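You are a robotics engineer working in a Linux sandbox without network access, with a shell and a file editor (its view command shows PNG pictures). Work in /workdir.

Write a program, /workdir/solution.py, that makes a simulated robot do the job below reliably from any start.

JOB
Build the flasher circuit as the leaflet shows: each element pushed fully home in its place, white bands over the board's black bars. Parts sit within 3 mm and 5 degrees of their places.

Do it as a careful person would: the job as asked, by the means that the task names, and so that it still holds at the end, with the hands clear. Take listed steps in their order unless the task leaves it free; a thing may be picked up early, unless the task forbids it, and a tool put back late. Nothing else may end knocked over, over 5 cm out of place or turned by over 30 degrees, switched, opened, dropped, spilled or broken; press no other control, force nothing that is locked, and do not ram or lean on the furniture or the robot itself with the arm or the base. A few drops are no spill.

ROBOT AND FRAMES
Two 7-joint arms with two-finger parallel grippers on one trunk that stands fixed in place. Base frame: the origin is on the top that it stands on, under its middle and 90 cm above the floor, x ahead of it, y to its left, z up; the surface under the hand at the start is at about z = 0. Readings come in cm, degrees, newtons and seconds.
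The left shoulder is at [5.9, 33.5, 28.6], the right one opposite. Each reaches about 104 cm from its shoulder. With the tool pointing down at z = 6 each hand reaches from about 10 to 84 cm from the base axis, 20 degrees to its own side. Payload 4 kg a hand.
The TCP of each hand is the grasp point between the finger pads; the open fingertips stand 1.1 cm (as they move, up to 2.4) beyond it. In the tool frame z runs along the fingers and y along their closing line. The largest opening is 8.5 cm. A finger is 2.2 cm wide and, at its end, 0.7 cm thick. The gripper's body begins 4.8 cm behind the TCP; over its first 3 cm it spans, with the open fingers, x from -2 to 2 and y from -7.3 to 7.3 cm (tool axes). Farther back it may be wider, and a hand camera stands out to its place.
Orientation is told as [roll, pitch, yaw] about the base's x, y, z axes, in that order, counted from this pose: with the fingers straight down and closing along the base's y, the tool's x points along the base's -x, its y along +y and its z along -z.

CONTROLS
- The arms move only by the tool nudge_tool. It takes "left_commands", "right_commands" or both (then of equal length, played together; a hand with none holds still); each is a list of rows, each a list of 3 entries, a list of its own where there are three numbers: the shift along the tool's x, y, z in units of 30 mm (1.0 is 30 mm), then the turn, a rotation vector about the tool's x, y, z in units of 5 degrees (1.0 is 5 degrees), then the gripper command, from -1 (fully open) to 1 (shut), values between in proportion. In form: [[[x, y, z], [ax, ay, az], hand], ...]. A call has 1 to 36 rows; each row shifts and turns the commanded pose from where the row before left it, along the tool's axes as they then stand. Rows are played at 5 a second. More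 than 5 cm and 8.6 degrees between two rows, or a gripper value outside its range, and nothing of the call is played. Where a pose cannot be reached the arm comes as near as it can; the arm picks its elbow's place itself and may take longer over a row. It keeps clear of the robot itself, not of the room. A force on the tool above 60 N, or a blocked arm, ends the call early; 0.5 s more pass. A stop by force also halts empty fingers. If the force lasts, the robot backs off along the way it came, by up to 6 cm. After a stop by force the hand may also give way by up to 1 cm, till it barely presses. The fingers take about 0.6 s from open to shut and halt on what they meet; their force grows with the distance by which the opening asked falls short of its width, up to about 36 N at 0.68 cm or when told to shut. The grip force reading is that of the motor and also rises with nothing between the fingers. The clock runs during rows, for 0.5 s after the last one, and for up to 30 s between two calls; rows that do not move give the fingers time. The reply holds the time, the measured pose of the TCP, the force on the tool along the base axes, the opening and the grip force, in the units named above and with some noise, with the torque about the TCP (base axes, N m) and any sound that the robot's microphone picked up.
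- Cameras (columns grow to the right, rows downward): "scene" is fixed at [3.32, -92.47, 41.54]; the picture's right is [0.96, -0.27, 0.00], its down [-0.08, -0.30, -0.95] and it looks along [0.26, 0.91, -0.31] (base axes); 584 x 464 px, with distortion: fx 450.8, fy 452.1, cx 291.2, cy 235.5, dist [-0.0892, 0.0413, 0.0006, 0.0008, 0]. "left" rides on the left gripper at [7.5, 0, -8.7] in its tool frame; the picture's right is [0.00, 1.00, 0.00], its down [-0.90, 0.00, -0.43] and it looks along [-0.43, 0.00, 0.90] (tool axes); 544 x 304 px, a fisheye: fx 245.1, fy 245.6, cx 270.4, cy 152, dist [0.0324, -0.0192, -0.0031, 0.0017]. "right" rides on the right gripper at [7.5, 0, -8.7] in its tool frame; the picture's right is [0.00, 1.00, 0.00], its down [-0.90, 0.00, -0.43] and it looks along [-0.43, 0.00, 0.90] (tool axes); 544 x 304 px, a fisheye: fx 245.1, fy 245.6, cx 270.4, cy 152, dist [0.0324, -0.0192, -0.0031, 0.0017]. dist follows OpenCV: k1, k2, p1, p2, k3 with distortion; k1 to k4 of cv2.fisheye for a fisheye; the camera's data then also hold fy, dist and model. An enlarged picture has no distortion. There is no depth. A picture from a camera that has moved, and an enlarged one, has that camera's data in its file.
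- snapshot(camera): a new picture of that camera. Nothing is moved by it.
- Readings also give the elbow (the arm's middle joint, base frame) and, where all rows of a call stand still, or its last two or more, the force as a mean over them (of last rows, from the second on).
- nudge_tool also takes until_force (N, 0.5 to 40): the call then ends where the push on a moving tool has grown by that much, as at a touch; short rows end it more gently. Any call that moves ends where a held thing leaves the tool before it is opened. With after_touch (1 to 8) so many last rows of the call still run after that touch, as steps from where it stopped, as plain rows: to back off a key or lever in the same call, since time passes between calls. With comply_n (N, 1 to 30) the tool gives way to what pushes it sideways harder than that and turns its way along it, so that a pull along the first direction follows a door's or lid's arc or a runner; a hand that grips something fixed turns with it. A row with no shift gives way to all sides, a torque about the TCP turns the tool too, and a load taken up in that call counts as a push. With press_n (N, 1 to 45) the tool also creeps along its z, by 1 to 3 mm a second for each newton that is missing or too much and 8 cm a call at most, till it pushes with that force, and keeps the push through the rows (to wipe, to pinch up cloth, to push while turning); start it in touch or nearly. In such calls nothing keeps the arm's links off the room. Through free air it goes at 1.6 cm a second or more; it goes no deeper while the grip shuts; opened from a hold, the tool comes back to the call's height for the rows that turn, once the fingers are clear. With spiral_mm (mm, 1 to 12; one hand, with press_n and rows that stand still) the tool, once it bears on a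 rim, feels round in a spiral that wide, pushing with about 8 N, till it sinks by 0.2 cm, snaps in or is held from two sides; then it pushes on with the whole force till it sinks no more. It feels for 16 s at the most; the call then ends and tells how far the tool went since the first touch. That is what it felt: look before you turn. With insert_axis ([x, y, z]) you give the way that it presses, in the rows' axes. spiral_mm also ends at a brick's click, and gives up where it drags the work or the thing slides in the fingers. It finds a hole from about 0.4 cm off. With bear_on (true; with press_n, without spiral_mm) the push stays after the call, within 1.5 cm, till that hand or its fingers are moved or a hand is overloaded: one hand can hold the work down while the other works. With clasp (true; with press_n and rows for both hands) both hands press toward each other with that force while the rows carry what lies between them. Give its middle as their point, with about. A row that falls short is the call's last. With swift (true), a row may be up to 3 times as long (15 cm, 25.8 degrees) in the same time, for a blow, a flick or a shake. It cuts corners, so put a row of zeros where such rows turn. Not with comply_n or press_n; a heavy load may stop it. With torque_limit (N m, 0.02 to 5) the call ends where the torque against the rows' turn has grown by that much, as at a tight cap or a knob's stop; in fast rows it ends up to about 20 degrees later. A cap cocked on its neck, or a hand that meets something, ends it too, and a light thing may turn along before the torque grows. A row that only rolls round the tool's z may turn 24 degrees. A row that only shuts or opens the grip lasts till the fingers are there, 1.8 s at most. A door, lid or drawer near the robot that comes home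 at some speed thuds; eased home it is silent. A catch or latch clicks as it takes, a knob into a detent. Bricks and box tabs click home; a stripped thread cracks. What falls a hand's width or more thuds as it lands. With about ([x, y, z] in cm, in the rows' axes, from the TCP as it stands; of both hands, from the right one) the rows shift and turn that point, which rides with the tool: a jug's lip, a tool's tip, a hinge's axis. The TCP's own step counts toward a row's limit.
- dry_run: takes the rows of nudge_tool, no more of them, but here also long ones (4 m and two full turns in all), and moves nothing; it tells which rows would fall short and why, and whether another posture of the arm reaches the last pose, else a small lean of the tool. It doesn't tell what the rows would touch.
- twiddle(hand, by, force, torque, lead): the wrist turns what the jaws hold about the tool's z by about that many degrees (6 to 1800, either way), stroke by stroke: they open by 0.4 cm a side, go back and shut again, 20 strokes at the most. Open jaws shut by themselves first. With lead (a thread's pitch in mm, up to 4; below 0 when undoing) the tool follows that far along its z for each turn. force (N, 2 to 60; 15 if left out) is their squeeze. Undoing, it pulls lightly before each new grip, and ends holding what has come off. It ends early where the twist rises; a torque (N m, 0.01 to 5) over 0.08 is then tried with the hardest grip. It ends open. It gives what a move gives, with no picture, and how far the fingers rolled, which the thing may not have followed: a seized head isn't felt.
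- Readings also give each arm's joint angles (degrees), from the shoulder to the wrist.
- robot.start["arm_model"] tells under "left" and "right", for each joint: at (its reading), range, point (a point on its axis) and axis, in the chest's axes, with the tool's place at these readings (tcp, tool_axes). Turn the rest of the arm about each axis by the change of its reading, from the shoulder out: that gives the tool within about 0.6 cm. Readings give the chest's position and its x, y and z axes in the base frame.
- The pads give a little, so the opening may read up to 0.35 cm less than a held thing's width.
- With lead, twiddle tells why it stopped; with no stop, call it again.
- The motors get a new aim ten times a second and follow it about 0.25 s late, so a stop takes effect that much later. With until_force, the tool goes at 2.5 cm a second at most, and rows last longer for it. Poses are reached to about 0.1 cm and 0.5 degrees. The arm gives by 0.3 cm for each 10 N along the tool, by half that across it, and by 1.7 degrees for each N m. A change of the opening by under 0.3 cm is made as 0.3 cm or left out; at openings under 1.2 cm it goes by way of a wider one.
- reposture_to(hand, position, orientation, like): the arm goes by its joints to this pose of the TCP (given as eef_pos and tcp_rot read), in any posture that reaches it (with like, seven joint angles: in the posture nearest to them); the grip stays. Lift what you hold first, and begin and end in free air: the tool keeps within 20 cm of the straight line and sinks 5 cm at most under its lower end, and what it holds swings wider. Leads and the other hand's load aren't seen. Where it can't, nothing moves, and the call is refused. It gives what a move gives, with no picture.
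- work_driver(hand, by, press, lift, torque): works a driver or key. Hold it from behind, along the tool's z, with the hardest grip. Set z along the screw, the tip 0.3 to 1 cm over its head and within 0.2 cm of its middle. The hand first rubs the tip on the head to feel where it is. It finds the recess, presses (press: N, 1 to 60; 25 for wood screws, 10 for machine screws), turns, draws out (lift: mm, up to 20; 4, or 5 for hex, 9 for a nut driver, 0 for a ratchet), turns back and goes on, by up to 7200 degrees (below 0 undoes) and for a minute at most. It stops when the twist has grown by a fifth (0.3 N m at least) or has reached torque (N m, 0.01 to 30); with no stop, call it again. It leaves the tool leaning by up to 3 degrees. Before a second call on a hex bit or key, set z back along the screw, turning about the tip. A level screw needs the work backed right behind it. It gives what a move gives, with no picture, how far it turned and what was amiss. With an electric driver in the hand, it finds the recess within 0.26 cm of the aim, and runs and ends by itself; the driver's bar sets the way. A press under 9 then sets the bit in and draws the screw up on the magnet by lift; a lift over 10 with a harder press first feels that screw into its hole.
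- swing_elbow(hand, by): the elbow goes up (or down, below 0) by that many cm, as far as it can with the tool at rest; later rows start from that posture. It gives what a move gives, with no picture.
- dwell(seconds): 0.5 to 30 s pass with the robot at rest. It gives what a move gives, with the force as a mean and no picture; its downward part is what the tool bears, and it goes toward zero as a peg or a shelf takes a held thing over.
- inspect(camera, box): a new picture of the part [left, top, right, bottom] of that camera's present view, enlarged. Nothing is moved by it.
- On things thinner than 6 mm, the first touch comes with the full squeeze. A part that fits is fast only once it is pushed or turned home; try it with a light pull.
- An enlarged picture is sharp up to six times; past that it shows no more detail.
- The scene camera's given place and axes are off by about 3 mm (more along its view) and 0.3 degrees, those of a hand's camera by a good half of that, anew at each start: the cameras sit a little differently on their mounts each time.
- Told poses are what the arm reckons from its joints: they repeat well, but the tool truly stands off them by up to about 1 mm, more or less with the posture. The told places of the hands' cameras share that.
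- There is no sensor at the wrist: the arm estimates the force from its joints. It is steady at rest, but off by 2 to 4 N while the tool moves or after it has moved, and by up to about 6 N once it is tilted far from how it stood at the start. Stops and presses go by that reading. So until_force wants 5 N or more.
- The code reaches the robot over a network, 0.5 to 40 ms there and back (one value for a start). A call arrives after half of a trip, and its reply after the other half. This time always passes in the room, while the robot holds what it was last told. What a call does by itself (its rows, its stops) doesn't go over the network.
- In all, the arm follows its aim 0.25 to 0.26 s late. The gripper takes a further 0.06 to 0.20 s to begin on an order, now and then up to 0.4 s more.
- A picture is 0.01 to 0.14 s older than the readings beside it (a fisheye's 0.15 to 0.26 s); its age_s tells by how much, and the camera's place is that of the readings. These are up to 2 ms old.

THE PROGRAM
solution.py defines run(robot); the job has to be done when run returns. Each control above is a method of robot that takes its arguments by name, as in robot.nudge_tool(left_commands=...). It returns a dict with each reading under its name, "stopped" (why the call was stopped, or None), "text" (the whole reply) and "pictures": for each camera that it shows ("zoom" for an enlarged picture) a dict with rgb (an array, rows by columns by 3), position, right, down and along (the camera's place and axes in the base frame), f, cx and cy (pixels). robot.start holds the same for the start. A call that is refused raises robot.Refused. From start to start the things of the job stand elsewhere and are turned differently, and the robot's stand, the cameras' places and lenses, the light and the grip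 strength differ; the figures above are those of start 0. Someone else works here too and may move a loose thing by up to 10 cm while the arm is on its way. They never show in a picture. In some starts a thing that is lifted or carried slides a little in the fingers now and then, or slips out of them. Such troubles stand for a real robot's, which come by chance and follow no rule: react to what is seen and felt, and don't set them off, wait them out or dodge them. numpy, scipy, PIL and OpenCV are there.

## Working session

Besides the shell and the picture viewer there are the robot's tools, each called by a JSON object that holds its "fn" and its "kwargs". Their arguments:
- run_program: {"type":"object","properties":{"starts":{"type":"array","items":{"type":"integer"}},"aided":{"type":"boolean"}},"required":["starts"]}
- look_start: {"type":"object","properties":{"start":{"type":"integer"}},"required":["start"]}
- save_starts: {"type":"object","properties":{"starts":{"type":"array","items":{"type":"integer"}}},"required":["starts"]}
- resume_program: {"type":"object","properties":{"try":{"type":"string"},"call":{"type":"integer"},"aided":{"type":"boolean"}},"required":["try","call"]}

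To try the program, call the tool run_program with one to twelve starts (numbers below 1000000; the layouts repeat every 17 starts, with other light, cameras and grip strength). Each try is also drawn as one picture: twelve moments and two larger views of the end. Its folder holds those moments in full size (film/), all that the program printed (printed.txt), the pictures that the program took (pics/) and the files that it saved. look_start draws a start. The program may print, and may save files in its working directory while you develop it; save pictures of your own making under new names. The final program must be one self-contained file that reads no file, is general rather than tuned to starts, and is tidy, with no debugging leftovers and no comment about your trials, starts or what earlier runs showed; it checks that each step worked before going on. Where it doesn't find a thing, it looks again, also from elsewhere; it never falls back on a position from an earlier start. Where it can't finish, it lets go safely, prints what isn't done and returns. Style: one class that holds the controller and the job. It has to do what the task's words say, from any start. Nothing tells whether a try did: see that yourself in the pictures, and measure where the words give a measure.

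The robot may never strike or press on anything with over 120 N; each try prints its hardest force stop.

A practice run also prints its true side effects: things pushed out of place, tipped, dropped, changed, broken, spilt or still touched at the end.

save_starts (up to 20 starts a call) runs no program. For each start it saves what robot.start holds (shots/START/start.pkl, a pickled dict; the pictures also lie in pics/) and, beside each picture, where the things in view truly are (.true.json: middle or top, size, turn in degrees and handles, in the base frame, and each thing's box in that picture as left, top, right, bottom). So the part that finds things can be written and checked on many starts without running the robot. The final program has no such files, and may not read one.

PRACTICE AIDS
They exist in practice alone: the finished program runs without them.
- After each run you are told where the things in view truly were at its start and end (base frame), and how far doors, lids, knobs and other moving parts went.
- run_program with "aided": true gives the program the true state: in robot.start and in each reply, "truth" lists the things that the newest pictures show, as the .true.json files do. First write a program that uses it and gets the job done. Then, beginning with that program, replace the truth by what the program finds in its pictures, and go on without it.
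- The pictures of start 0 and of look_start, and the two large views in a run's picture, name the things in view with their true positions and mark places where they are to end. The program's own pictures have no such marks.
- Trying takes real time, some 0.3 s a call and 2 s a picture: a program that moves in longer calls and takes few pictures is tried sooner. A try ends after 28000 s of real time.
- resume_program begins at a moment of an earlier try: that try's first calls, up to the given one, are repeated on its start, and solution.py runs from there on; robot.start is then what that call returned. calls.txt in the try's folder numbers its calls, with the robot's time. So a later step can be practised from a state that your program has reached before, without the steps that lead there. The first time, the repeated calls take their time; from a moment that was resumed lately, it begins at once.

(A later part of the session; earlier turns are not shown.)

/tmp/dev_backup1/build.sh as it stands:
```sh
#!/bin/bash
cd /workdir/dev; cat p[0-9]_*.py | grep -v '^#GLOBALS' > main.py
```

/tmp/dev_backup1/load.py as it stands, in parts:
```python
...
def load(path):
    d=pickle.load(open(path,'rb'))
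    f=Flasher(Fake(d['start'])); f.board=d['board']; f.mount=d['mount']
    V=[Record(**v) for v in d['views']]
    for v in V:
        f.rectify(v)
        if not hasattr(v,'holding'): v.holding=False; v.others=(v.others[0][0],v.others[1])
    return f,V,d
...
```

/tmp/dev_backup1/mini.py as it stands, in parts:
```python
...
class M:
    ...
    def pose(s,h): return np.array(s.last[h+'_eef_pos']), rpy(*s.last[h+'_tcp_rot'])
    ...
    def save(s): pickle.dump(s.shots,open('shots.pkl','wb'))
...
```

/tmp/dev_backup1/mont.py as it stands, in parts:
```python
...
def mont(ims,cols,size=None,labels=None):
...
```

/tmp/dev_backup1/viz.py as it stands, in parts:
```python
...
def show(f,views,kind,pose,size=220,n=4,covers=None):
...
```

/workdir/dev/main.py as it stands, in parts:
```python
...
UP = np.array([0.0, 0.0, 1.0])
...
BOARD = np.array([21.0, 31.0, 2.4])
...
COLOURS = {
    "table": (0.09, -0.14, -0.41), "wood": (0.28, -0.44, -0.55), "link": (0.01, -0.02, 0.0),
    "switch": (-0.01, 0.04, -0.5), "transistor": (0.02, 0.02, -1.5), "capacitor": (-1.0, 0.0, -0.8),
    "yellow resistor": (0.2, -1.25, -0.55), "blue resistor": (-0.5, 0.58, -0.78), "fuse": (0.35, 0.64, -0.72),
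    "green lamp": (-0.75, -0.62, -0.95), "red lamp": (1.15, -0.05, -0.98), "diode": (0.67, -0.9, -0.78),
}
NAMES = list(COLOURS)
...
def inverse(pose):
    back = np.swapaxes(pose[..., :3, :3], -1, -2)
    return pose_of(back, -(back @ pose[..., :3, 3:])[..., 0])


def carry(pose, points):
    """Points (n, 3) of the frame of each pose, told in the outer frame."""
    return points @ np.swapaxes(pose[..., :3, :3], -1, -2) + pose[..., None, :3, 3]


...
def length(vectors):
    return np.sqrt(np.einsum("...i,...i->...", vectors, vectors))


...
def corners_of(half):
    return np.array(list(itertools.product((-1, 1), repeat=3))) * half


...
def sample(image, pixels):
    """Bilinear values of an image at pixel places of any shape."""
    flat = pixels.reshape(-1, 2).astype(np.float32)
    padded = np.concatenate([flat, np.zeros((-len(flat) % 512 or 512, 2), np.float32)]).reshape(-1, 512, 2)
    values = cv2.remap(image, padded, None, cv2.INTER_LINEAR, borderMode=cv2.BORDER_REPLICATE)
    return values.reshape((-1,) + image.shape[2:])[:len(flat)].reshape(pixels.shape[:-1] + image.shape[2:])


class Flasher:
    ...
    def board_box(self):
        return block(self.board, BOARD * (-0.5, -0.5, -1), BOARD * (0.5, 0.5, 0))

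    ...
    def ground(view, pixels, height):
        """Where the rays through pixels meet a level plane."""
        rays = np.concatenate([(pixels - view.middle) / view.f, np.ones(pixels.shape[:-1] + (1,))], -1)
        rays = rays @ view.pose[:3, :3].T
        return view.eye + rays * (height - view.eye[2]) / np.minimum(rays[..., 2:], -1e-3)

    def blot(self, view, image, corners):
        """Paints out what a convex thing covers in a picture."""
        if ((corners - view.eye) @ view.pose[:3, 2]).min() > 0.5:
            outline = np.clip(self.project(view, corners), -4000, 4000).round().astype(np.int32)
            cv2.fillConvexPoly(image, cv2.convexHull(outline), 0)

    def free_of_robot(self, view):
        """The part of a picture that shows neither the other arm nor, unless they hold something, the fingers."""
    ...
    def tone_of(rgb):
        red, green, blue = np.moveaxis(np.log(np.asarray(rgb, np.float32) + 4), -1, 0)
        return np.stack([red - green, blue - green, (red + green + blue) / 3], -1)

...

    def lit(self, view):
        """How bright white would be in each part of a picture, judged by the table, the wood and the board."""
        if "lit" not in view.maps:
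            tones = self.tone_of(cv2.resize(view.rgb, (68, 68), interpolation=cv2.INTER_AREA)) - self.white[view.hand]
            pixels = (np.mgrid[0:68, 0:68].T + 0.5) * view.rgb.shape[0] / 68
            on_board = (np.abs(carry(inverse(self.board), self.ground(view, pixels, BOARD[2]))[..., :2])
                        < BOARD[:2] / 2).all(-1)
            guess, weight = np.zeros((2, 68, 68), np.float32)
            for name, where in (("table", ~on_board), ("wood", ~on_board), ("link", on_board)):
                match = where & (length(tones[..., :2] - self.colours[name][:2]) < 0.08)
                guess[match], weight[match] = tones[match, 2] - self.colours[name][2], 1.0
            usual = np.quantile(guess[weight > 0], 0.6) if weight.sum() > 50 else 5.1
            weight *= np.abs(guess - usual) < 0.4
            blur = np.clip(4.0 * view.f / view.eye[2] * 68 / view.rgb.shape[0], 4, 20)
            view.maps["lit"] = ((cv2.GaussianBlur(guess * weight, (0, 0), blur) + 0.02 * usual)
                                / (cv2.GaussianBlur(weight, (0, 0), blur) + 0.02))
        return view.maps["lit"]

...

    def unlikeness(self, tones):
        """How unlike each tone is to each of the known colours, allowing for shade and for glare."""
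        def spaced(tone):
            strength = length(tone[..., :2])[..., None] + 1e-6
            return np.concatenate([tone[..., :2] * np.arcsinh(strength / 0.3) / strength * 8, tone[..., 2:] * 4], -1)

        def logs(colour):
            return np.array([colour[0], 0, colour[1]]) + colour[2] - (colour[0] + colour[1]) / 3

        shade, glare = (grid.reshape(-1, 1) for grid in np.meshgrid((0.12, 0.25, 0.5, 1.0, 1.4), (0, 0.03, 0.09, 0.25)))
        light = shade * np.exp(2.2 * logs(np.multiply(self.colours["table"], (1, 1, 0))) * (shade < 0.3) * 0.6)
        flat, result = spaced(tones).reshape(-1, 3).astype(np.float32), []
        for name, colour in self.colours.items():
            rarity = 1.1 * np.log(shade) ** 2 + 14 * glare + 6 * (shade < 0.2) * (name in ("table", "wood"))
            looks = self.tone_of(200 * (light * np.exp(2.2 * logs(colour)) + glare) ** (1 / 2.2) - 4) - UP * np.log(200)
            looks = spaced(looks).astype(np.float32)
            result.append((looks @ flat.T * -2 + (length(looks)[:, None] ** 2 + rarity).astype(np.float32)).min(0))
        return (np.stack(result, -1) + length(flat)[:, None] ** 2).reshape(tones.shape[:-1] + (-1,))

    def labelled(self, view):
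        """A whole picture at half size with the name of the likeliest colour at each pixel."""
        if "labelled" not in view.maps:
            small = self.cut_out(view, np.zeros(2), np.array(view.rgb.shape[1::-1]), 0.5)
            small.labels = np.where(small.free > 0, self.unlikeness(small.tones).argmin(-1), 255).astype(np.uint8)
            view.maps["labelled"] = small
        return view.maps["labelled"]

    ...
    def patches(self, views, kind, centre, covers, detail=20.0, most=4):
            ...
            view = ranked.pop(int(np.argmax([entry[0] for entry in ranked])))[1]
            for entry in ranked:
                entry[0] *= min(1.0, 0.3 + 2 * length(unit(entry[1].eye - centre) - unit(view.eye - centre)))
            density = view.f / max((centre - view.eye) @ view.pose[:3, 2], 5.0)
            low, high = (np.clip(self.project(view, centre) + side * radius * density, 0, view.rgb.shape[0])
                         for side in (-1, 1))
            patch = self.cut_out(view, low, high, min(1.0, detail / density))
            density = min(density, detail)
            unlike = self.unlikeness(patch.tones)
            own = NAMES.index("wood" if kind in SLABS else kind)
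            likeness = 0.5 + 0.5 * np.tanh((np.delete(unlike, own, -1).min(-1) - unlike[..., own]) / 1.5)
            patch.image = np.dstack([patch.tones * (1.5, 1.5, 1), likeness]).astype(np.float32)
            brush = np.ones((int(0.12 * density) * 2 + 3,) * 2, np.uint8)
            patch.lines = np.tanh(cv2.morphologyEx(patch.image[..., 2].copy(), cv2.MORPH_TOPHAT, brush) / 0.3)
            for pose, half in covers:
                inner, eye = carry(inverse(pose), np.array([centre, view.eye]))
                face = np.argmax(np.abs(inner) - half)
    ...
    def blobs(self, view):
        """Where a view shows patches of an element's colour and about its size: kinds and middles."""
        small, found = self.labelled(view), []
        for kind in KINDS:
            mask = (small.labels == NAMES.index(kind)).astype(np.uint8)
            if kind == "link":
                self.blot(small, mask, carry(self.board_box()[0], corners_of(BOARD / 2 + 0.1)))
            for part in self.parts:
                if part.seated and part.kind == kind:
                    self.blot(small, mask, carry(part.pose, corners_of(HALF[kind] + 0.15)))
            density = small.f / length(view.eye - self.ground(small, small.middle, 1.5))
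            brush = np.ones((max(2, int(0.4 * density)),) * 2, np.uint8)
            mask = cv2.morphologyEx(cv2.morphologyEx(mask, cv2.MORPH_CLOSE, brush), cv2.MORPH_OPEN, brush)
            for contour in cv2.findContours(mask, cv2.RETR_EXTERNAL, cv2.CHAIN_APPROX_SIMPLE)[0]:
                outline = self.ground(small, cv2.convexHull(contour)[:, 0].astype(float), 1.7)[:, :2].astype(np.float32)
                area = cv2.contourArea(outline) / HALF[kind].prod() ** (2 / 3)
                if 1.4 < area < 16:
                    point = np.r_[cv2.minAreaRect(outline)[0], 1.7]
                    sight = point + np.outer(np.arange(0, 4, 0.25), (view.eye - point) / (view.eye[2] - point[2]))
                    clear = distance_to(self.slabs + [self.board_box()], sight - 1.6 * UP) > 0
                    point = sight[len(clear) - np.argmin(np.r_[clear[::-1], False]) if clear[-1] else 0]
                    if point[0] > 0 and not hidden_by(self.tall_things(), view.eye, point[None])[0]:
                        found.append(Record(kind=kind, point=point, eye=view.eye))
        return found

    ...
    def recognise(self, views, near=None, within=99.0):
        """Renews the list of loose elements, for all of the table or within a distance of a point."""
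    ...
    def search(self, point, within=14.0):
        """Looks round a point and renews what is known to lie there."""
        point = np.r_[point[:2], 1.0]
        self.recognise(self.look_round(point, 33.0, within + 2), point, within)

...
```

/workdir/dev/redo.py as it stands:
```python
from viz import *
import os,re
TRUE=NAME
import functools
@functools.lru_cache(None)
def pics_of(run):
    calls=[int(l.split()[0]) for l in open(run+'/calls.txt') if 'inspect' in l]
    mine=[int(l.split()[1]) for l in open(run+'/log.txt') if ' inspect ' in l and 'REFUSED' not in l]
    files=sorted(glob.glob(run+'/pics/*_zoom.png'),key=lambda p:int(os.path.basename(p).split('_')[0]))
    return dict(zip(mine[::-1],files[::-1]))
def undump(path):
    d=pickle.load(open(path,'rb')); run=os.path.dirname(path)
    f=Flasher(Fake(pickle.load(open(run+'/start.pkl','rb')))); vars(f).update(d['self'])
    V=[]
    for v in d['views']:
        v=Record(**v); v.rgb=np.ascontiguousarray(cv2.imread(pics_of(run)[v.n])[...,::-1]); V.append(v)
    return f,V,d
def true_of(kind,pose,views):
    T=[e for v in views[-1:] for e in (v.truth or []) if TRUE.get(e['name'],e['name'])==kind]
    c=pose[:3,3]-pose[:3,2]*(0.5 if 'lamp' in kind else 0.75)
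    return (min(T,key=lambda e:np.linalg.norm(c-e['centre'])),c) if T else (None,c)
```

View /workdir/pics/a.png

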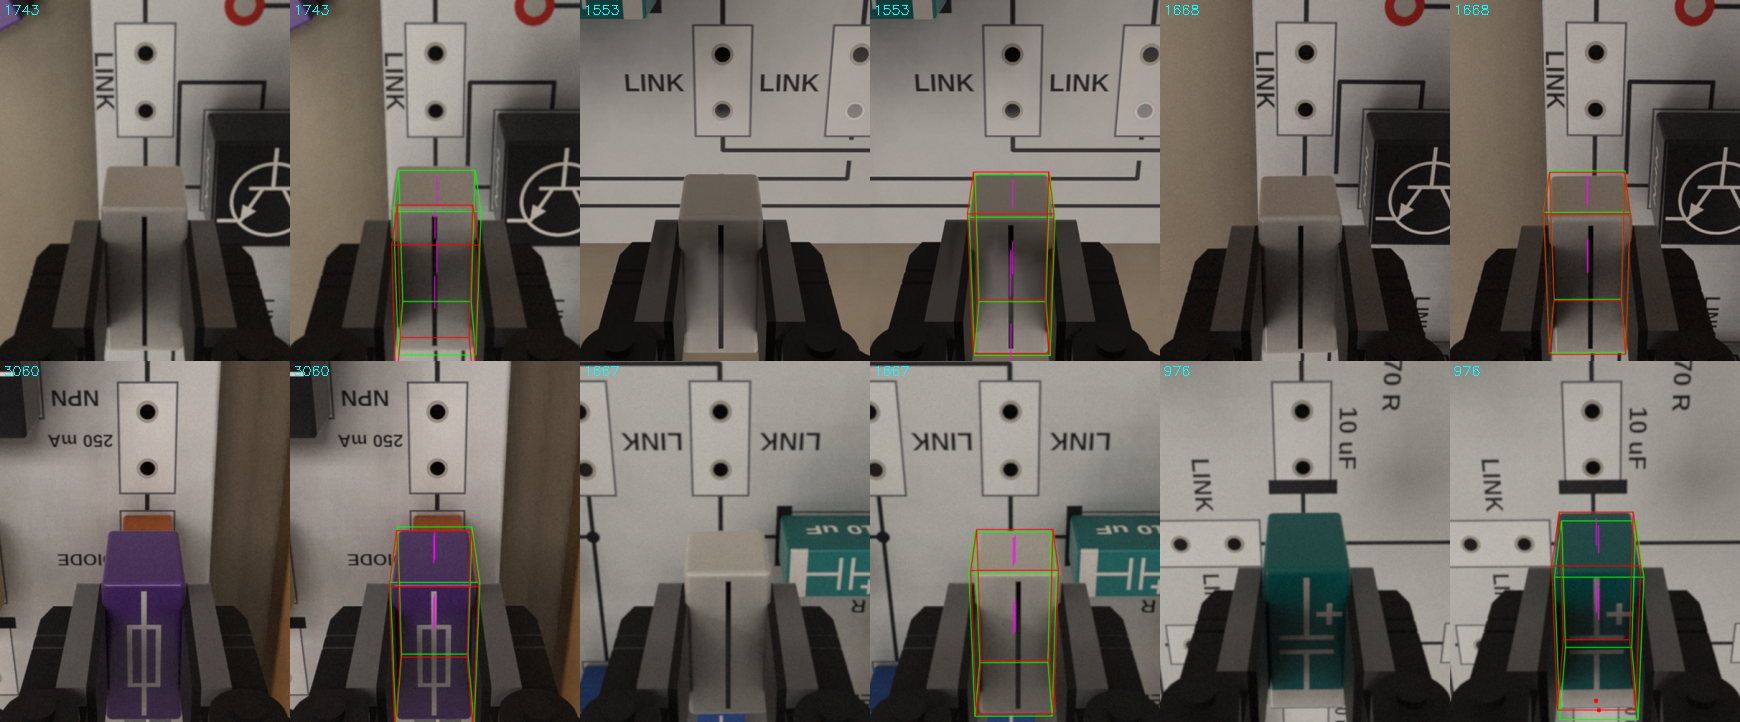

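```bash
cd /workdir/runs; for r in 36 44; do grep '^@' 013_start$r/log.txt | grep -v travel | sed -n '/FILL 15/,$p' | cut -c1-170 | tail -12; done; cd ../dev; python3 - <<'E'
import pickle
A=pickle.load(open('../allt.pkl','rb'))
k=list(A)[0] if isinstance(A,dict) else 0
for e in (A[k].values() if isinstance(A[k],dict) else A[k]):
    print(e['name'],e.get('size'),e['centre'],e.get('tilt'))
E
```

```text
@ 2050 t3813 FILL 15 fuse cpu 90
@ 2051 t3816 plan [20.11  7.27  0.85] right pass cost 1.1 open 5.0 lean 0
@ 2056 t3822 refresh True 2056 fuse m 0.94 top 0.76 turn 1.00 level 1 err [-0.02  0.08 -0.05] tilt 90/90
@ 2056 t3822 plan [20.    7.26  0.85] right pass cost 1.0 open 5.0 lean 0
@ 2063 t3832 grab True 3.6
@ 2068 t3840 gauge True 2 m 0.92 top 0.51 turn 1.00 moved [ 0.03 -0.01 -0.09] [-2.   0.1  0.2] err [-0.   -0.08  0.03] tilt 47/45
@ 2075 t3851 hand_over True
@ 2077 t3858 gauge True 1 m 0.82 top 0.15 turn 1.00 moved [-0.22  0.02 -0.07] [ 0.  -0.1  0.3] err [-0.06  0.01  0.29] tilt 0/1
@ 2077 t3858 socket [ 0.07 -0.08 -0.  ]
@ 2088 t3877 plug_in True True
@ 2089 t3877 judge home m 0.94 h 0.17 turn 1.00 err [0.11 0.07 0.  ] tilt 0/0
@ 2090 t3883 END cpu 92
@ 2897 t5282 put_down True
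@ 2941 t5363 plan [47.59 37.38  0.85] left pass cost 1.2 open 5.0 lean 0
@ 2989 t5445 refresh True 2989 fuse m 0.94 top 0.84 turn 1.00 level 1 err [ 0.04 -0.04 -0.05] tilt 90/90
@ 2989 t5445 plan [47.53 37.41  0.85] left pass cost 1.0 open 5.0 lean 0
@ 2995 t5453 grab True 3.6
@ 3052 t5561 gauge True 2 m 0.97 top 0.48 turn 1.00 moved [ 0.02 -0.1  -0.03] [-2.7 -0.  -0.1] err [ 0.02 -0.05 -0.02] tilt 42/45
@ 3058 t5572 hand_over True
@ 3060 t5578 gauge True 1 m 0.82 top 0.16 turn 1.00 moved [-0.1  -0.02  0.01] [ 0.  -0.1  0.1] err [-0.22 -0.04  0.41] tilt 0/1
@ 3060 t5578 socket [0.05 0.09 0.  ]
@ 3071 t5595 plug_in True True
@ 3072 t5595 judge home m 0.94 h 0.15 turn 1.00 err [-0.03 -0.1   0.  ] tilt 0/0
@ 3073 t5601 END cpu 149
plug-in transistor [3.6, 3.6, 4.0] [42.3, 24.6, 2.0] 0
plug-in transistor [3.6, 3.6, 4.0] [58.7, -33.3, 2.0] 0
plug-in capacitor [3.6, 1.7, 4.0] [18.4, 28.4, 0.9] 90
plug-in capacitor [3.6, 1.7, 4.0] [39.0, -36.5, 0.9] 90
yellow resistor [3.6, 1.7, 4.0] [16.9, 7.2, 0.9] 90
yellow resistor [3.6, 1.7, 4.0] [48.1, -37.6, 0.9] 93
blue resistor [3.6, 1.7, 4.0] [54.8, 23.0, 0.9] 90
blue resistor [3.6, 1.7, 4.0] [17.9, -12.7, 0.9] 90
red lamp module [3.6, 1.7, 4.5] [16.5, -5.3, 0.9] 90
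green lamp module [3.6, 1.7, 4.5] [16.1, -21.2, 0.9] 90
bridging plug [3.6, 1.7, 3.4] [24.0, -34.1, 2.2] 0
bridging plug [3.6, 1.7, 3.4] [49.4, -8.0, 0.9] 90
bridging plug [3.6, 1.7, 3.4] [9.6, 15.7, 0.9] 90
plug-in fuse [3.6, 1.7, 4.0] [36.6, 28.3, 0.9] 90
plug-in diode [3.6, 1.7, 4.0] [51.4, -26.2, 0.9] 90
plug-in switch [3.6, 1.7, 4.0] [28.5, 30.7, 0.9] 90
```

```bash
cd /workdir/runs; for r in 36 44; do grep -B1 -A1 spiral 013_start$r/log.txt | grep -v '^--' | python3 -c "
import sys,re
L=sys.stdin.read().split('\n')
def z(l):
    m=re.search(r't([\d.]+) \[([-\d.]+), ([-\d.]+), ([-\d.]+)\].*?F (\[.*?\])',l); return (float(m[1]),float(m[2]),float(m[3]),float(m[4]),m[5]) if m else None
for i,l in enumerate(L):
    if 'spiral' in l:
        a,b,c=z(L[i-1]),z(l),z(L[i+1])
        t=l.split(']')[-1].replace('the commanded pose is now the measured one','').replace('stopped in row 1 ','').replace('(right hand): ','').replace('(left hand): ','')
        print(l.split()[1],'z0',a[3],'stop' if 'stopped' in L[i-1] else 'free','dt %.1f dxy %.2f %.2f'%(b[0]-a[0],b[1]-a[1],b[2]-a[2]),'z1',b[3],'z2',c and c[3],'snap' in L[i+1],t[:120])
"; done
```

```text
822 z0 6.59 stop dt 16.9 dxy -0.06 -0.07 z1 6.53 z2 10.32 False 
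831 z0 6.54 stop dt 17.1 dxy -0.21 -0.32 z1 6.39 z2 10.38 False 
910 z0 7.17 stop dt 16.9 dxy 0.00 0.04 z1 7.12 z2 11.1 False 
919 z0 7.18 stop dt 17.2 dxy -0.04 0.00 z1 7.16 z2 11.02 False 
928 z0 7.18 stop dt 17.1 dxy -0.06 0.04 z1 7.11 z2 10.89 False 
984 z0 6.39 stop dt 16.0 dxy -0.19 -0.33 z1 6.2 z2 10.52 False  | stopped in row 4 it sank and bears again, or is held from two sides; 
993 z0 6.38 stop dt 17.2 dxy -0.10 -0.16 z1 6.26 z2 10.17 False 
1002 z0 6.5 stop dt 17.1 dxy -0.24 -0.38 z1 6.17 z2 10.1 False 
1118 z0 7.16 stop dt 17.1 dxy 0.05 0.11 z1 7.08 z2 10.57 False 
1127 z0 7.12 stop dt 17.2 dxy 0.10 0.09 z1 7.08 z2 10.48 False 
1250 z0 7.31 stop dt 3.5 dxy -0.05 -0.06 z1 6.5 z2 5.94 True  | stopped in row 4 it sank and bears again, or is held from two sides; 
1393 z0 6.99 stop dt 3.7 dxy -0.01 0.02 z1 6.13 z2 5.66 True  | stopped in row 4 it sank and bears again, or is held from two sides; 
1475 z0 7.02 stop dt 3.1 dxy -0.04 0.01 z1 6.19 z2 5.68 True  | stopped in row 4 it sank and bears again, or is held from two sides; 
1554 z0 6.76 stop dt 17.1 dxy -0.02 -0.03 z1 6.73 z2 10.79 False 
1635 z0 6.97 stop dt 3.4 dxy -0.08 -0.02 z1 6.2 z2 5.68 True  | stopped in row 4 it sank and bears again, or is held from two sides; 
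1749 z0 7.16 stop dt 17.2 dxy -0.04 0.01 z1 7.07 z2 10.76 False 
1758 z0 7.1 stop dt 17.1 dxy -0.14 -0.04 z1 7.07 z2 10.4 False 
1805 z0 7.17 stop dt 17.1 dxy 0.06 0.00 z1 7.03 z2 10.45 False 
1814 z0 7.02 stop dt 12.4 dxy -0.07 -0.63 z1 6.05 z2 10.37 False  | stopped in row 4 it sank and bears again, or is held from two sides; 
1823 z0 6.93 stop dt 7.6 dxy -0.15 -0.54 z1 5.95 z2 10.16 False  | stopped in row 4 it sank and bears again, or is held from two sides; 
1871 z0 6.99 stop dt 17.1 dxy 0.08 0.08 z1 6.89 z2 10.74 False 
1880 z0 6.85 stop dt 11.2 dxy -0.02 -0.66 z1 5.91 z2 5.42 True  | stopped in row 4 it sank and bears again, or is held from two sides; 
2044 z0 7.14 stop dt 2.8 dxy 0.03 -0.01 z1 6.38 z2 5.82 True  | stopped in row 4 it sank and bears again, or is held from two sides; 
2083 z0 7.48 stop dt 6.2 dxy -0.29 0.06 z1 6.58 z2 6.0 True  | stopped in row 4 it sank and bears again, or is held from two sides; 
800 z0 7.16 stop dt 4.7 dxy 0.00 -0.09 z1 6.36 z2 5.83 True  | stopped in row 4 it sank and bears again, or is held from two sides; 
942 z0 6.6 stop dt 16.3 dxy -1.00 -0.05 z1 6.09 z2 10.07 False  | stopped in row 4 it sank and bears again, or is held from two sides; 
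951 z0 7.28 stop dt 16.9 dxy -0.77 0.09 z1 6.86 z2 9.79 False 
1055 z0 7.05 stop dt 16.9 dxy 0.34 -0.05 z1 6.74 z2 9.91 False 
1064 z0 7.06 stop dt 12.1 dxy 0.04 -0.18 z1 6.61 z2 10.19 False  | stopped in row 4 it sank and bears again, or is held from two sides; 
1137 z0 6.67 stop dt 13.1 dxy 0.07 0.01 z1 5.67 z2 5.67 False  | heard: snap | stopped in row 4 it sank and bears again, or is held from two sides; 
1674 z0 7.28 stop dt 17.2 dxy 0.01 0.73 z1 6.89 z2 10.82 False 
1948 z0 7.3 stop dt 17.1 dxy 0.25 -0.40 z1 7.17 z2 10.93 False 
2259 z0 7.4 stop dt 17.2 dxy 0.05 0.36 z1 6.96 z2 6.85 False 
2403 z0 7.11 stop dt 3.3 dxy 0.01 -0.05 z1 6.36 z2 5.8 True  | stopped in row 4 it sank and bears again, or is held from two sides; 
3066 z0 7.5 stop dt 3.8 dxy -0.06 -0.01 z1 6.7 z2 6.15 True  | stopped in row 4 it sank and bears again, or is held from two sides; 
```

```bash
cd /workdir/runs; ls 013_start44/judge_* 013_start36/judge_* | tr '\n' ' '; grep -h '^@' 013_start44/log.txt | grep -E 'judge|recognise' | sed -n '12,40p' | cut -c1-200
```

```text
013_start36/judge_0091.pkl 013_start36/judge_0201.pkl 013_start36/judge_1051.pkl 013_start36/judge_1214.pkl 013_start36/judge_1256.pkl 013_start36/judge_1329.pkl 013_start36/judge_1399.pkl 013_start36/judge_1439.pkl 013_start36/judge_1481.pkl 013_start36/judge_1641.pkl 013_start36/judge_1678.pkl 013_start36/judge_1715.pkl 013_start36/judge_1886.pkl 013_start36/judge_1927.pkl 013_start36/judge_2050.pkl 013_start36/judge_2089.pkl 013_start44/judge_0093.pkl 013_start44/judge_0142.pkl 013_start44/judge_0806.pkl 013_start44/judge_0842.pkl 013_start44/judge_0867.pkl 013_start44/judge_0905.pkl 013_start44/judge_1014.pkl 013_start44/judge_1114.pkl 013_start44/judge_1143.pkl 013_start44/judge_1603.pkl 013_start44/judge_1641.pkl 013_start44/judge_2265.pkl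 013_start44/judge_2279.pkl 013_start44/judge_2293.pkl 013_start44/judge_2307.pkl 013_start44/judge_2370.pkl 013_start44/judge_2409.pkl 013_start44/judge_3072.pkl @ 1114 t1980 judge home m 0.94 h 0.21 turn 1.00 err [-0.01 -0.09  0.  ] tilt 0/0
@ 1143 t2042 judge home m 0.94 h 0.01 turn 2.32 err [-0.01 -0.04 -0.05] tilt 0/0
@ 1185 t2110 recognise [22.99 40.36  1.  ] 16 [('red lamp', array([22.72, 40.38,  0.85]), 0.89), ('fuse', array([34.59, 37.36,  0.85]), 0.87)]
@ 1221 t2184 recognise [23.68 40.01  1.  ] 16 [('fuse', array([34.58, 37.36,  0.85]), 0.87), ('red lamp', array([23.78, 40.14,  0.85]), 0.82)]
@ 1256 t2263 recognise [23.69 39.91  1.  ] 16 [('red lamp', array([23.72, 40.59,  0.85]), 0.93), ('fuse', array([34.56, 37.38,  0.85]), 0.92)]
@ 1289 t2327 recognise [23.58 40.11  1.  ] 16 [('red lamp', array([23.51, 40.04,  0.85]), 0.91), ('fuse', array([34.46, 37.37,  0.85]), 0.91)]
@ 1322 t2392 recognise [23.63 40.09  1.  ] 16 [('fuse', array([34.55, 37.36,  0.85]), 0.88), ('red lamp', array([23.69, 40.44,  0.85]), 0.83)]
@ 1355 t2459 recognise [23.6 40.1  1. ] 16 [('fuse', array([34.49, 37.36,  0.85]), 0.89), ('red lamp', array([23.59, 40.15,  0.85]), 0.89)]
@ 1387 t2522 recognise [23.57 40.15  1.  ] 16 [('fuse', array([34.51, 37.34,  0.85]), 0.96), ('red lamp', array([23.53, 40.15,  0.85]), 0.95)]
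@ 1420 t2588 recognise [23.5  40.07  1.  ] 16 [('fuse', array([34.55, 37.35,  0.85]), 0.87), ('red lamp', array([23.57, 40.13,  0.85]), 0.8)]
@ 1497 t2730 recognise [23.5  40.13  1.  ] 16 [('fuse', array([34.44, 37.39,  0.85]), 0.88), ('red lamp', array([23.47, 40.19,  0.85]), 0.85)]
@ 1539 t2824 recognise [23.67 39.94  1.  ] 16 [('fuse', array([34.55, 37.36,  0.85]), 0.88), ('red lamp', array([23.73, 40.18,  0.85]), 0.82)]
@ 1564 t2860 recognise [43.77 39.46  1.  ] 16 [('fuse', array([34.49, 37.34,  0.85]), 0.93), ('link', array([43.6 , 35.58,  0.85]), 0.88)]
@ 1603 t2923 judge home m 0.57 h 0.16 turn 1.00 err [-0.02 -0.1  -0.  ] tilt 0/0
@ 1641 t2986 judge home m 0.51 h -0.12 turn 1.00 err [-0.01 -0.1  -0.  ] tilt 0/0
@ 1858 t3360 recognise None 16 []
@ 1865 t3392 recognise [ 35.91 -27.94   1.  ] 16 []
@ 1919 t3465 recognise None 19 []
@ 2191 t3988 recognise [39.   -0.82  1.  ] 17 [('switch', array([45.14,  9.41,  0.85]), 0.8), ('switch', array([37.02,  0.38,  2.79]), 0.55)]
@ 2200 t4014 recognise [ 57.37 -26.78   1.  ] 17 [('link', array([ 53.2 , -27.94,   1.8 ]), 0.79)]
@ 2224 t4056 recognise [48.78 37.77  1.  ] 17 [('link', array([48.08, 37.43,  0.85]), 0.83)]
@ 2265 t4131 judge high m 0.43 h 0.71 turn 1.00 err [-0.02 -1.6  -1.1 ] tilt 0/14
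@ 2279 t4160 judge high m 0.41 h 0.70 turn 1.00 err [-0.02 -1.6  -1.1 ] tilt 0/14
@ 2293 t4195 judge high m 0.31 h 0.68 turn 1.00 err [-0.02 -1.6  -1.1 ] tilt 0/14
@ 2307 t4231 judge high m 0.33 h 0.69 turn 1.00 err [-0.12 -1.6  -1.1 ] tilt 0/14
@ 2319 t4254 recognise [37.02  0.38  1.  ] 17 [('switch', array([45.09,  9.5 ,  0.85]), 0.87), ('switch', array([36.96,  0.58,  3.27]), 0.55)]
@ 2332 t4278 recognise [36.96  0.58  1.  ] 16 [('switch', array([45.09,  9.52,  0.85]), 0.9)]
@ 2370 t4344 judge home m 0.61 h -0.00 turn 1.00 err [-0.03 -0.09  0.  ] tilt 0/0
@ 2409 t4406 judge home m 0.90 h -0.02 turn 1.69 err [-0.03 -0.09  0.  ] tilt 0/1
```

```bash
cd /workdir/dev; cat > t12.py <<'E'
from redo import *
import sys
f,V,d=undump(sys.argv[1]); f.recognise(V,d['near'],d['within'])
ims=[];L=[]
for p in f.parts:
    if p.seated: continue
    e,c=true_of(p.kind,p.pose,[Record(truth=[e for v in V for e in v.truth])])
    bad=e is None or length(c-e['centre'])>1
    print(p.kind,p.pose[:3,3],'%.2f'%p.merit,p.level,'BAD' if bad else '')
    if bad: ims+=show(f,V,p.kind,p.pose,200,3)[::2]; L+=[p.kind]*3
print({(e['name'],tuple(e['centre']),e['tilt']) for v in V for e in v.truth if 'bridg' in e['name']})
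if ims: save('a',mont(ims,9,200,L))
E
OMP_NUM_THREADS=1 python3 t12.py ../runs/013_start44/recognise_1919.pkl; cat > t13.py <<'E'
from redo import *
ims=[]
for n in (2279,):
    f,V,d=undump('/workdir/runs/013_start44/judge_%d.pkl'%n); ims+=[v.rgb for v in V]
f,V,d=undump('/workdir/runs/013_start44/recognise_2319.pkl'); ims+=[v.rgb for v in V]
save('b',mont(ims,3,500))
E
python3 t13.py
```

```text
diode [14.39 -8.32  0.85] 0.95 True 
fuse [34.41 37.26  0.85] 0.88 True 
red lamp [23.53 40.08  0.85] 0.84 True 
link [42.87 -2.26  0.85] 0.82 True 
switch [45.18  9.51  0.85] 0.81 True 
switch [36.39  0.37  3.25] 0.60 True BAD
link [39.   -0.82  2.46] 0.58 False BAD
link [ 65.3  -37.06   1.31] 0.52 False BAD
{('bridging plug', (25.5, -1.8, 2.7), 0), ('bridging plug', (43.6, -2.2, 0.9), 90), ('bridging plug', (25.5, 2.6, 2.7), 0)}
```

View /workdir/pics/a.png

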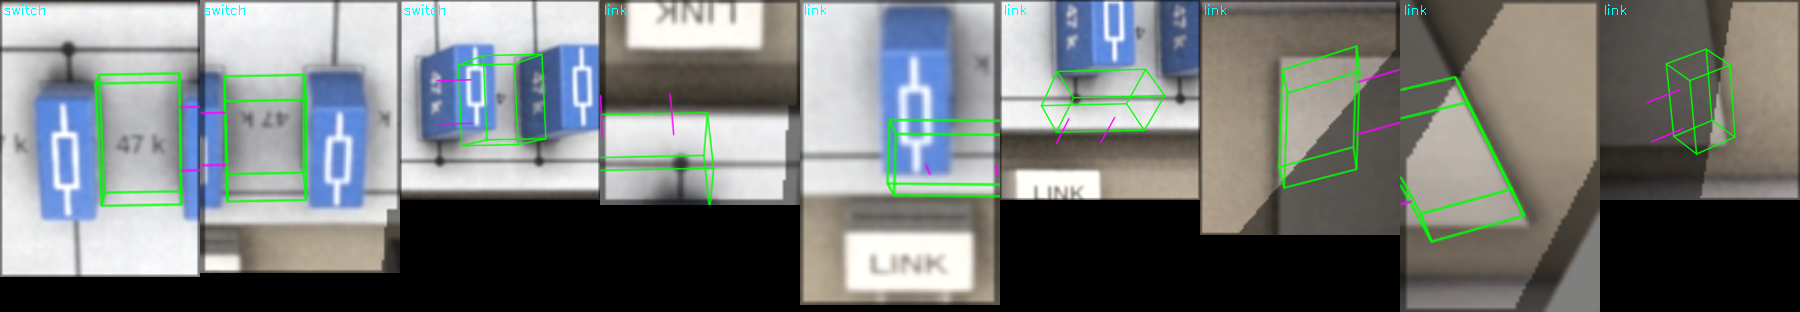

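View /workdir/pics/b.png

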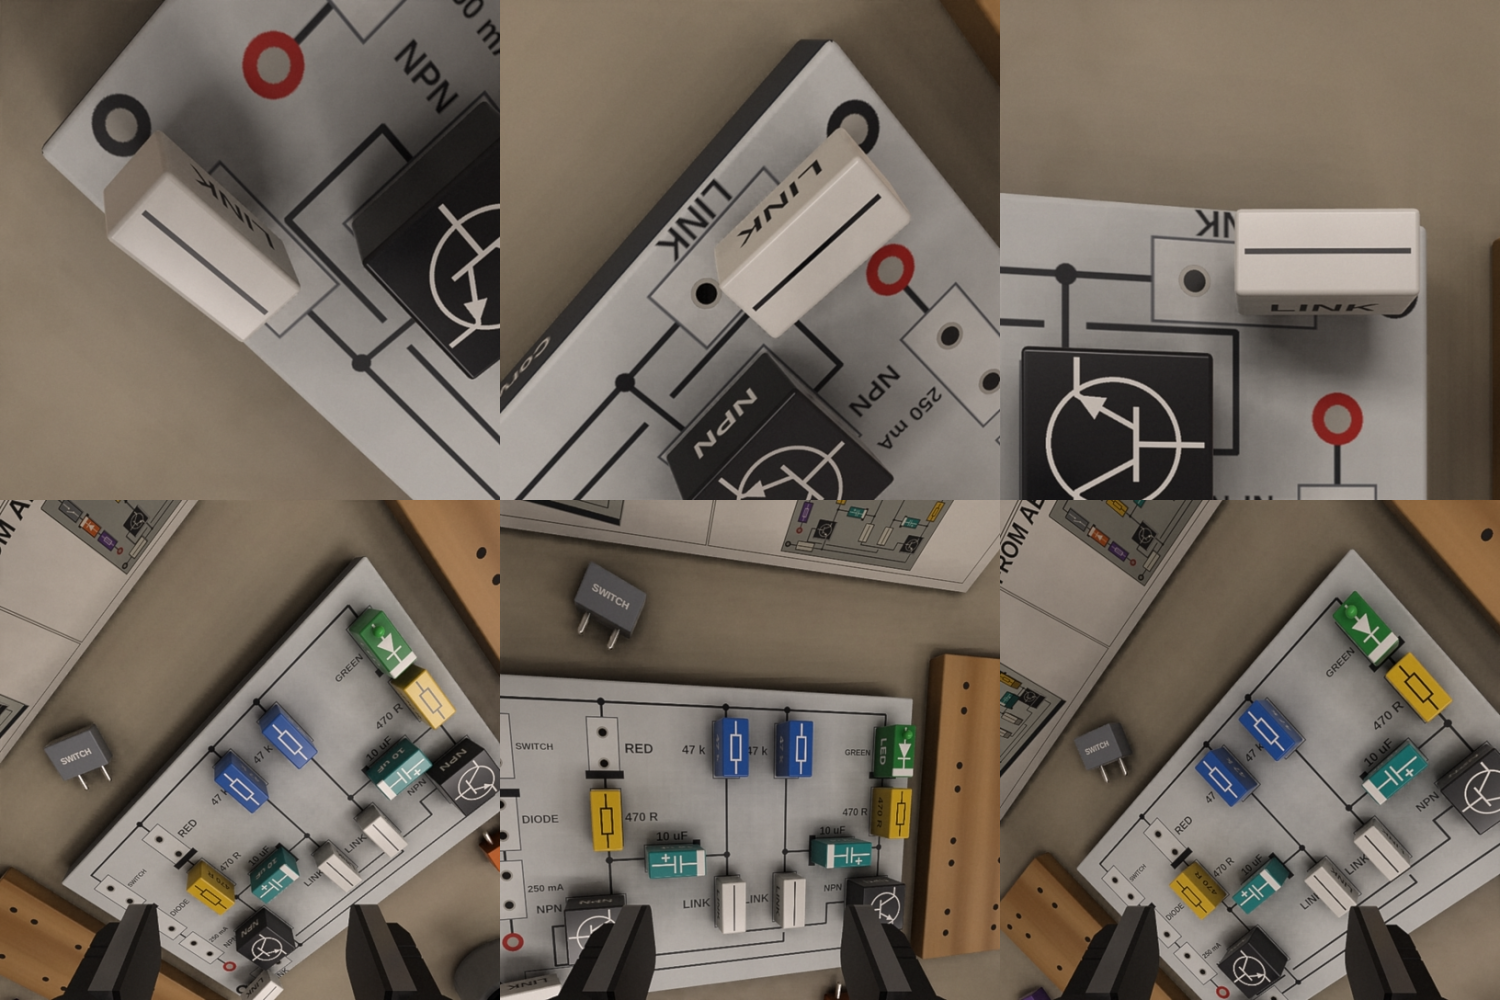

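```bash
cd /workdir/dev; cat > t13.py <<'E'
from redo import *
ims=[]
for r,tag,n,k in ((44,'judge',2279,0),(44,'recognise',2319,1),(44,'judge',1641,0),(36,'judge',1715,0),(36,'judge',1886,0),(36,'judge',1678,0)):
    f,V,d=undump('/workdir/runs/013_start%d/%s_%04d.pkl'%(r,tag,n)); v=V[k]
    t=f.tone_of(cv2.GaussianBlur(v.rgb.astype(np.float32),(0,0),1.5))-f.white[v.hand]
    w=t[...,0]-t[...,1]
    ims+=[v.rgb,np.uint8(np.clip(np.dstack([100+w*1000]*3),0,255))]
save('b',mont(ims,6,300))
E
python3 t13.py
```

```text
(no output)
```

View /workdir/pics/b.png

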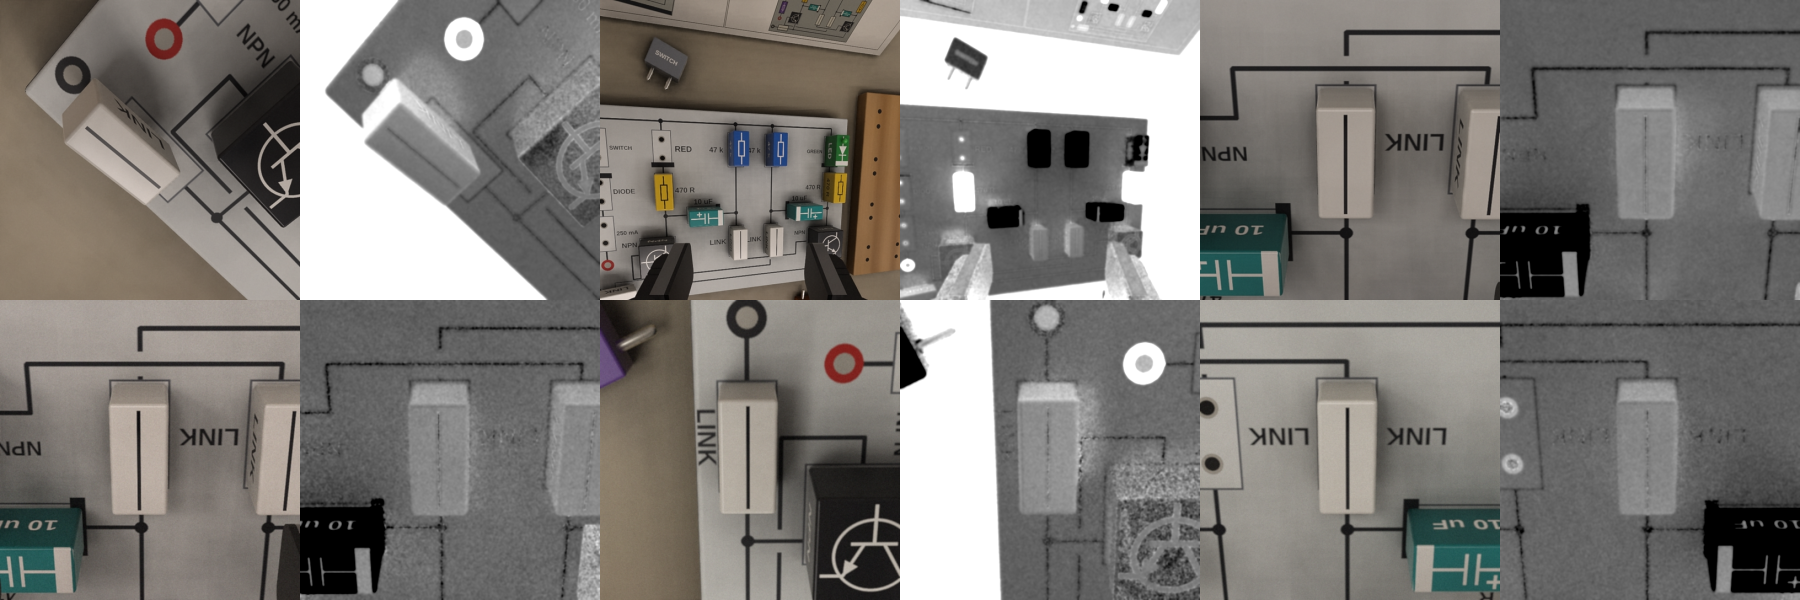

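```bash
cd /workdir/dev; cp main.py main_013.py; cat t6.py; python3 - <<'E'
s=open('p3_colour.py').read()
a=s.index("    def lit(self, view):"); b=s.index("    def unlikeness(")
s=s[:a]+'''    def over_board(self, view, pixels):
        """Whether the board's top lies behind each pixel."""
        points = carry(inverse(self.board), self.ground(view, pixels, BOARD[2]))
        return (np.abs(points[..., :2]) < BOARD[:2] / 2).all(-1)

    def lit(self, view):
        """How bright white would be in each part of a picture, and how warm the board looks in it."""
        if "lit" not in view.maps:
            tones = self.tone_of(cv2.resize(view.rgb, (68, 68), interpolation=cv2.INTER_AREA)) - self.white[view.hand]
            on_board = self.over_board(view, (np.mgrid[0:68, 0:68].T + 0.5) * view.rgb.shape[0] / 68)
            guess, weight = np.zeros((2, 68, 68), np.float32)
            for colour, where in ((self.colours["table"], ~on_board), (COLOURS["wood"], ~on_board), (0 * UP, on_board)):
                match = where & (length(tones[..., :2] - colour[:2]) < 0.08)
                guess[match], weight[match] = tones[match, 2] - colour[2], 1.0
            usual = np.quantile(guess[weight > 0], 0.6) if weight.sum() > 50 else 5.1
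            weight *= np.abs(guess - usual) < 0.4
            blur = np.clip(4.0 * view.f / view.eye[2] * 68 / view.rgb.shape[0], 4, 20)
            paper = tones[on_board & (weight > 0)] @ (1, -1, 0)
            view.maps["lit"] = ((cv2.GaussianBlur(guess * weight, (0, 0), blur) + 0.02 * usual)
                                / (cv2.GaussianBlur(weight, (0, 0), blur) + 0.02),
                                np.quantile(paper, 0.4) if len(paper) > 150 else 0.0)
        return view.maps["lit"]

    def cut_out(self, view, low, high, scale):
        """A part of a picture, scaled, as a view of its own that holds tones in place of colours."""
        size = np.maximum(((high - low) * scale).astype(int), 2)
        pixels = np.mgrid[0:size[0], 0:size[1]].T / scale + low
        soft = cv2.GaussianBlur(view.rgb.astype(np.float32), (0, 0), max(0.6, 0.5 / scale))
        tones, (brightness, warmth) = self.tone_of(sample(soft, pixels)) - self.white[view.hand], self.lit(view)
        tones[..., 2] -= sample(brightness, (pixels + 0.5) * 68 / view.rgb.shape[0] - 0.5)
        return Record(pose=view.pose, eye=view.eye, f=view.f * scale, middle=(view.middle - low) * scale,
                      tones=tones, free=sample(self.free_of_robot(view), pixels) * np.float32(1),
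                      on_board=self.over_board(view, pixels),
                      warmth=cv2.GaussianBlur(tones[..., 0] - tones[..., 1], (0, 0), 0.9) - warmth)

'''+s[b:]
s=s.replace('''    def unlikeness(self, tones):
        """How unlike each tone is to each of the known colours, allowing for shade and for glare."""''','''    def unlikeness(self, patch):
        """How unlike each pixel is to each of the known colours, allowing for shade and for glare.

        Over the board, its paper takes the table's place: a link is a little warmer, the switch a little cooler.
        """''')
s=s.replace("flat, result = spaced(tones).reshape","flat, result = spaced(patch.tones).reshape")
s=s.replace('''        return (np.stack(result, -1) + length(flat)[:, None] ** 2).reshape(tones.shape[:-1] + (-1,))
''','''        result = (np.stack(result, -1) + length(flat)[:, None] ** 2).reshape(patch.warmth.shape + (-1,))
        tinge = np.maximum(patch.warmth + 0.08 * np.minimum(patch.tones[..., 2], 0.15) - 0.026, -0.028 - patch.warmth)
        paper = result[..., [NAMES.index("link"), NAMES.index("switch")]].min(-1) + 70 * tinge
        result[patch.on_board, NAMES.index("table")] = paper[patch.on_board]
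        return result
''')
s=s.replace("self.unlikeness(small.tones)","self.unlikeness(small)")
open('p3_colour.py','w').write(s)
s=open('p4_fit.py').read()
s=s.replace("self.unlikeness(patch.tones)","self.unlikeness(patch)")
open('p4_fit.py','w').write(s)
s=open('p5_scene.py').read()
s=s.replace('''            if kind == "link":
                self.blot(small, mask, carry(self.board_box()[0], corners_of(BOARD / 2 + 0.1)))
''','')
open('p5_scene.py','w').write(s)
E
./build.sh; cat > t13.py <<'E'
from redo import *
ims=[]
PAL=np.zeros((256,3),np.uint8); PAL[:12]=[(90,80,60),(150,90,30),(255,255,255),(0,255,255),(0,0,0),(0,130,130),(230,210,0),(0,60,255),(160,0,200),(0,200,0),(255,0,0),(255,130,0)]; PAL[255]=(60,0,60)
for r,tag,n,k in ((44,'judge',2279,0),(44,'recognise',2319,1),(44,'judge',1641,0),(36,'judge',1715,0),(44,'recognise',2319,0),(36,'gauge',1743,0),(44,'gauge',1553,0),(44,'judge',2370,0),(36,'judge',1927,0)):
    f,V,d=undump('/workdir/runs/013_start%d/%s_%04d.pkl'%(r,tag,n)); v=V[k]
    ims+=[v.rgb,PAL[f.labelled(v).labels]]
save('b',mont(ims,6,300))
E
python3 t13.py
```

```text
from load import *
def truth_pose_err(part,e):
    P=part.pose; k=part.kind; half=HALF[k]
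    off=0.75-(0.25 if 'lamp' in k else 0)
    c=P[:3,3]-P[:3,2]*off
    tilt=np.degrees(np.arccos(np.clip(P[2,2],-1,1))); yaw=np.degrees(np.arctan2(P[1,0],P[0,0]))
    per=90 if k=='transistor' else 180
    if k=='transistor' and e['tilt']>45: yaw=e['yaw']
    return c-e['centre'],(yaw-e['yaw']+per/2)%per-per/2,tilt-e['tilt']
def compare(f,d,verbose=False):
    left=list(f.parts); E=[]; out=[]
    for e in d['truth']:
        c=[p for p in left if p.kind==NAME[e['name']] and np.linalg.norm(p.pose[:3,3]-e['centre'])<2.5]
        if not c: out.append(f"  MISSING {e['name']} {e['centre']} tilt {e['tilt']}"); continue
        p=min(c,key=lambda p:np.linalg.norm(p.pose[:3,3]-e['centre'])); left=[q for q in left if q is not p]
        dp,dy,dt=truth_pose_err(p,e); E.append((np.linalg.norm(dp),abs(dy),p.merit))
        if verbose or np.linalg.norm(dp)>0.45 or abs(dy)>5 or abs(dt)>8 or p.merit<0.6:
            out.append(f"  {p.kind} {e['centre']} tilt {e['tilt']} dp {dp} dyaw {dy:.0f} dtilt {dt:.0f} merit {p.merit:.2f} lvl {p.level} top {p.top_sure:.2f} turn {p.turn_sure:.2f} s{p.stereo:d}")
    for p in left: out.append(f"  EXTRA {p.kind} {p.pose[:3,3]} merit {p.merit:.2f} s{p.stereo:d}")
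    return np.array(E),out
def one(p):
    cv2.setNumThreads(1)
    f,V,d=load(p); S=V[:d['n']]; f.balance(S); t=time.process_time()
    f.find_fixtures(S); G=inverse(f.board@shift(z=-2.4)); t1=time.process_time()
    o=''
    for pose,half in f.fixtures[len(f.slabs)+2:-1]:
        c=carry(G@pose,corners_of(half)); o+=f' L({c[:,0].min():.1f} {c[:,1].min():.1f} {c[:,1].max():.1f})'
    f.recognise(S); E,out=compare(f,d)
    pickle.dump(dict(parts=f.parts,fixtures=f.fixtures,slabs=f.slabs,wall=f.wall,white=f.white,colours=f.colours),open(p.replace('views','scene'),'wb'))
    return '\n'.join([f"{num(p)} cpu {t1-t:.1f} {time.process_time()-t1:.1f} med {np.median(E,0)}"]+out)
if __name__=='__main__':
    from multiprocessing import Pool
    S=[p for p in SETS if len(sys.argv)<2 or str(num(p)) in sys.argv[1:]]
    for r in Pool(2).map(one,S): print(r)
```

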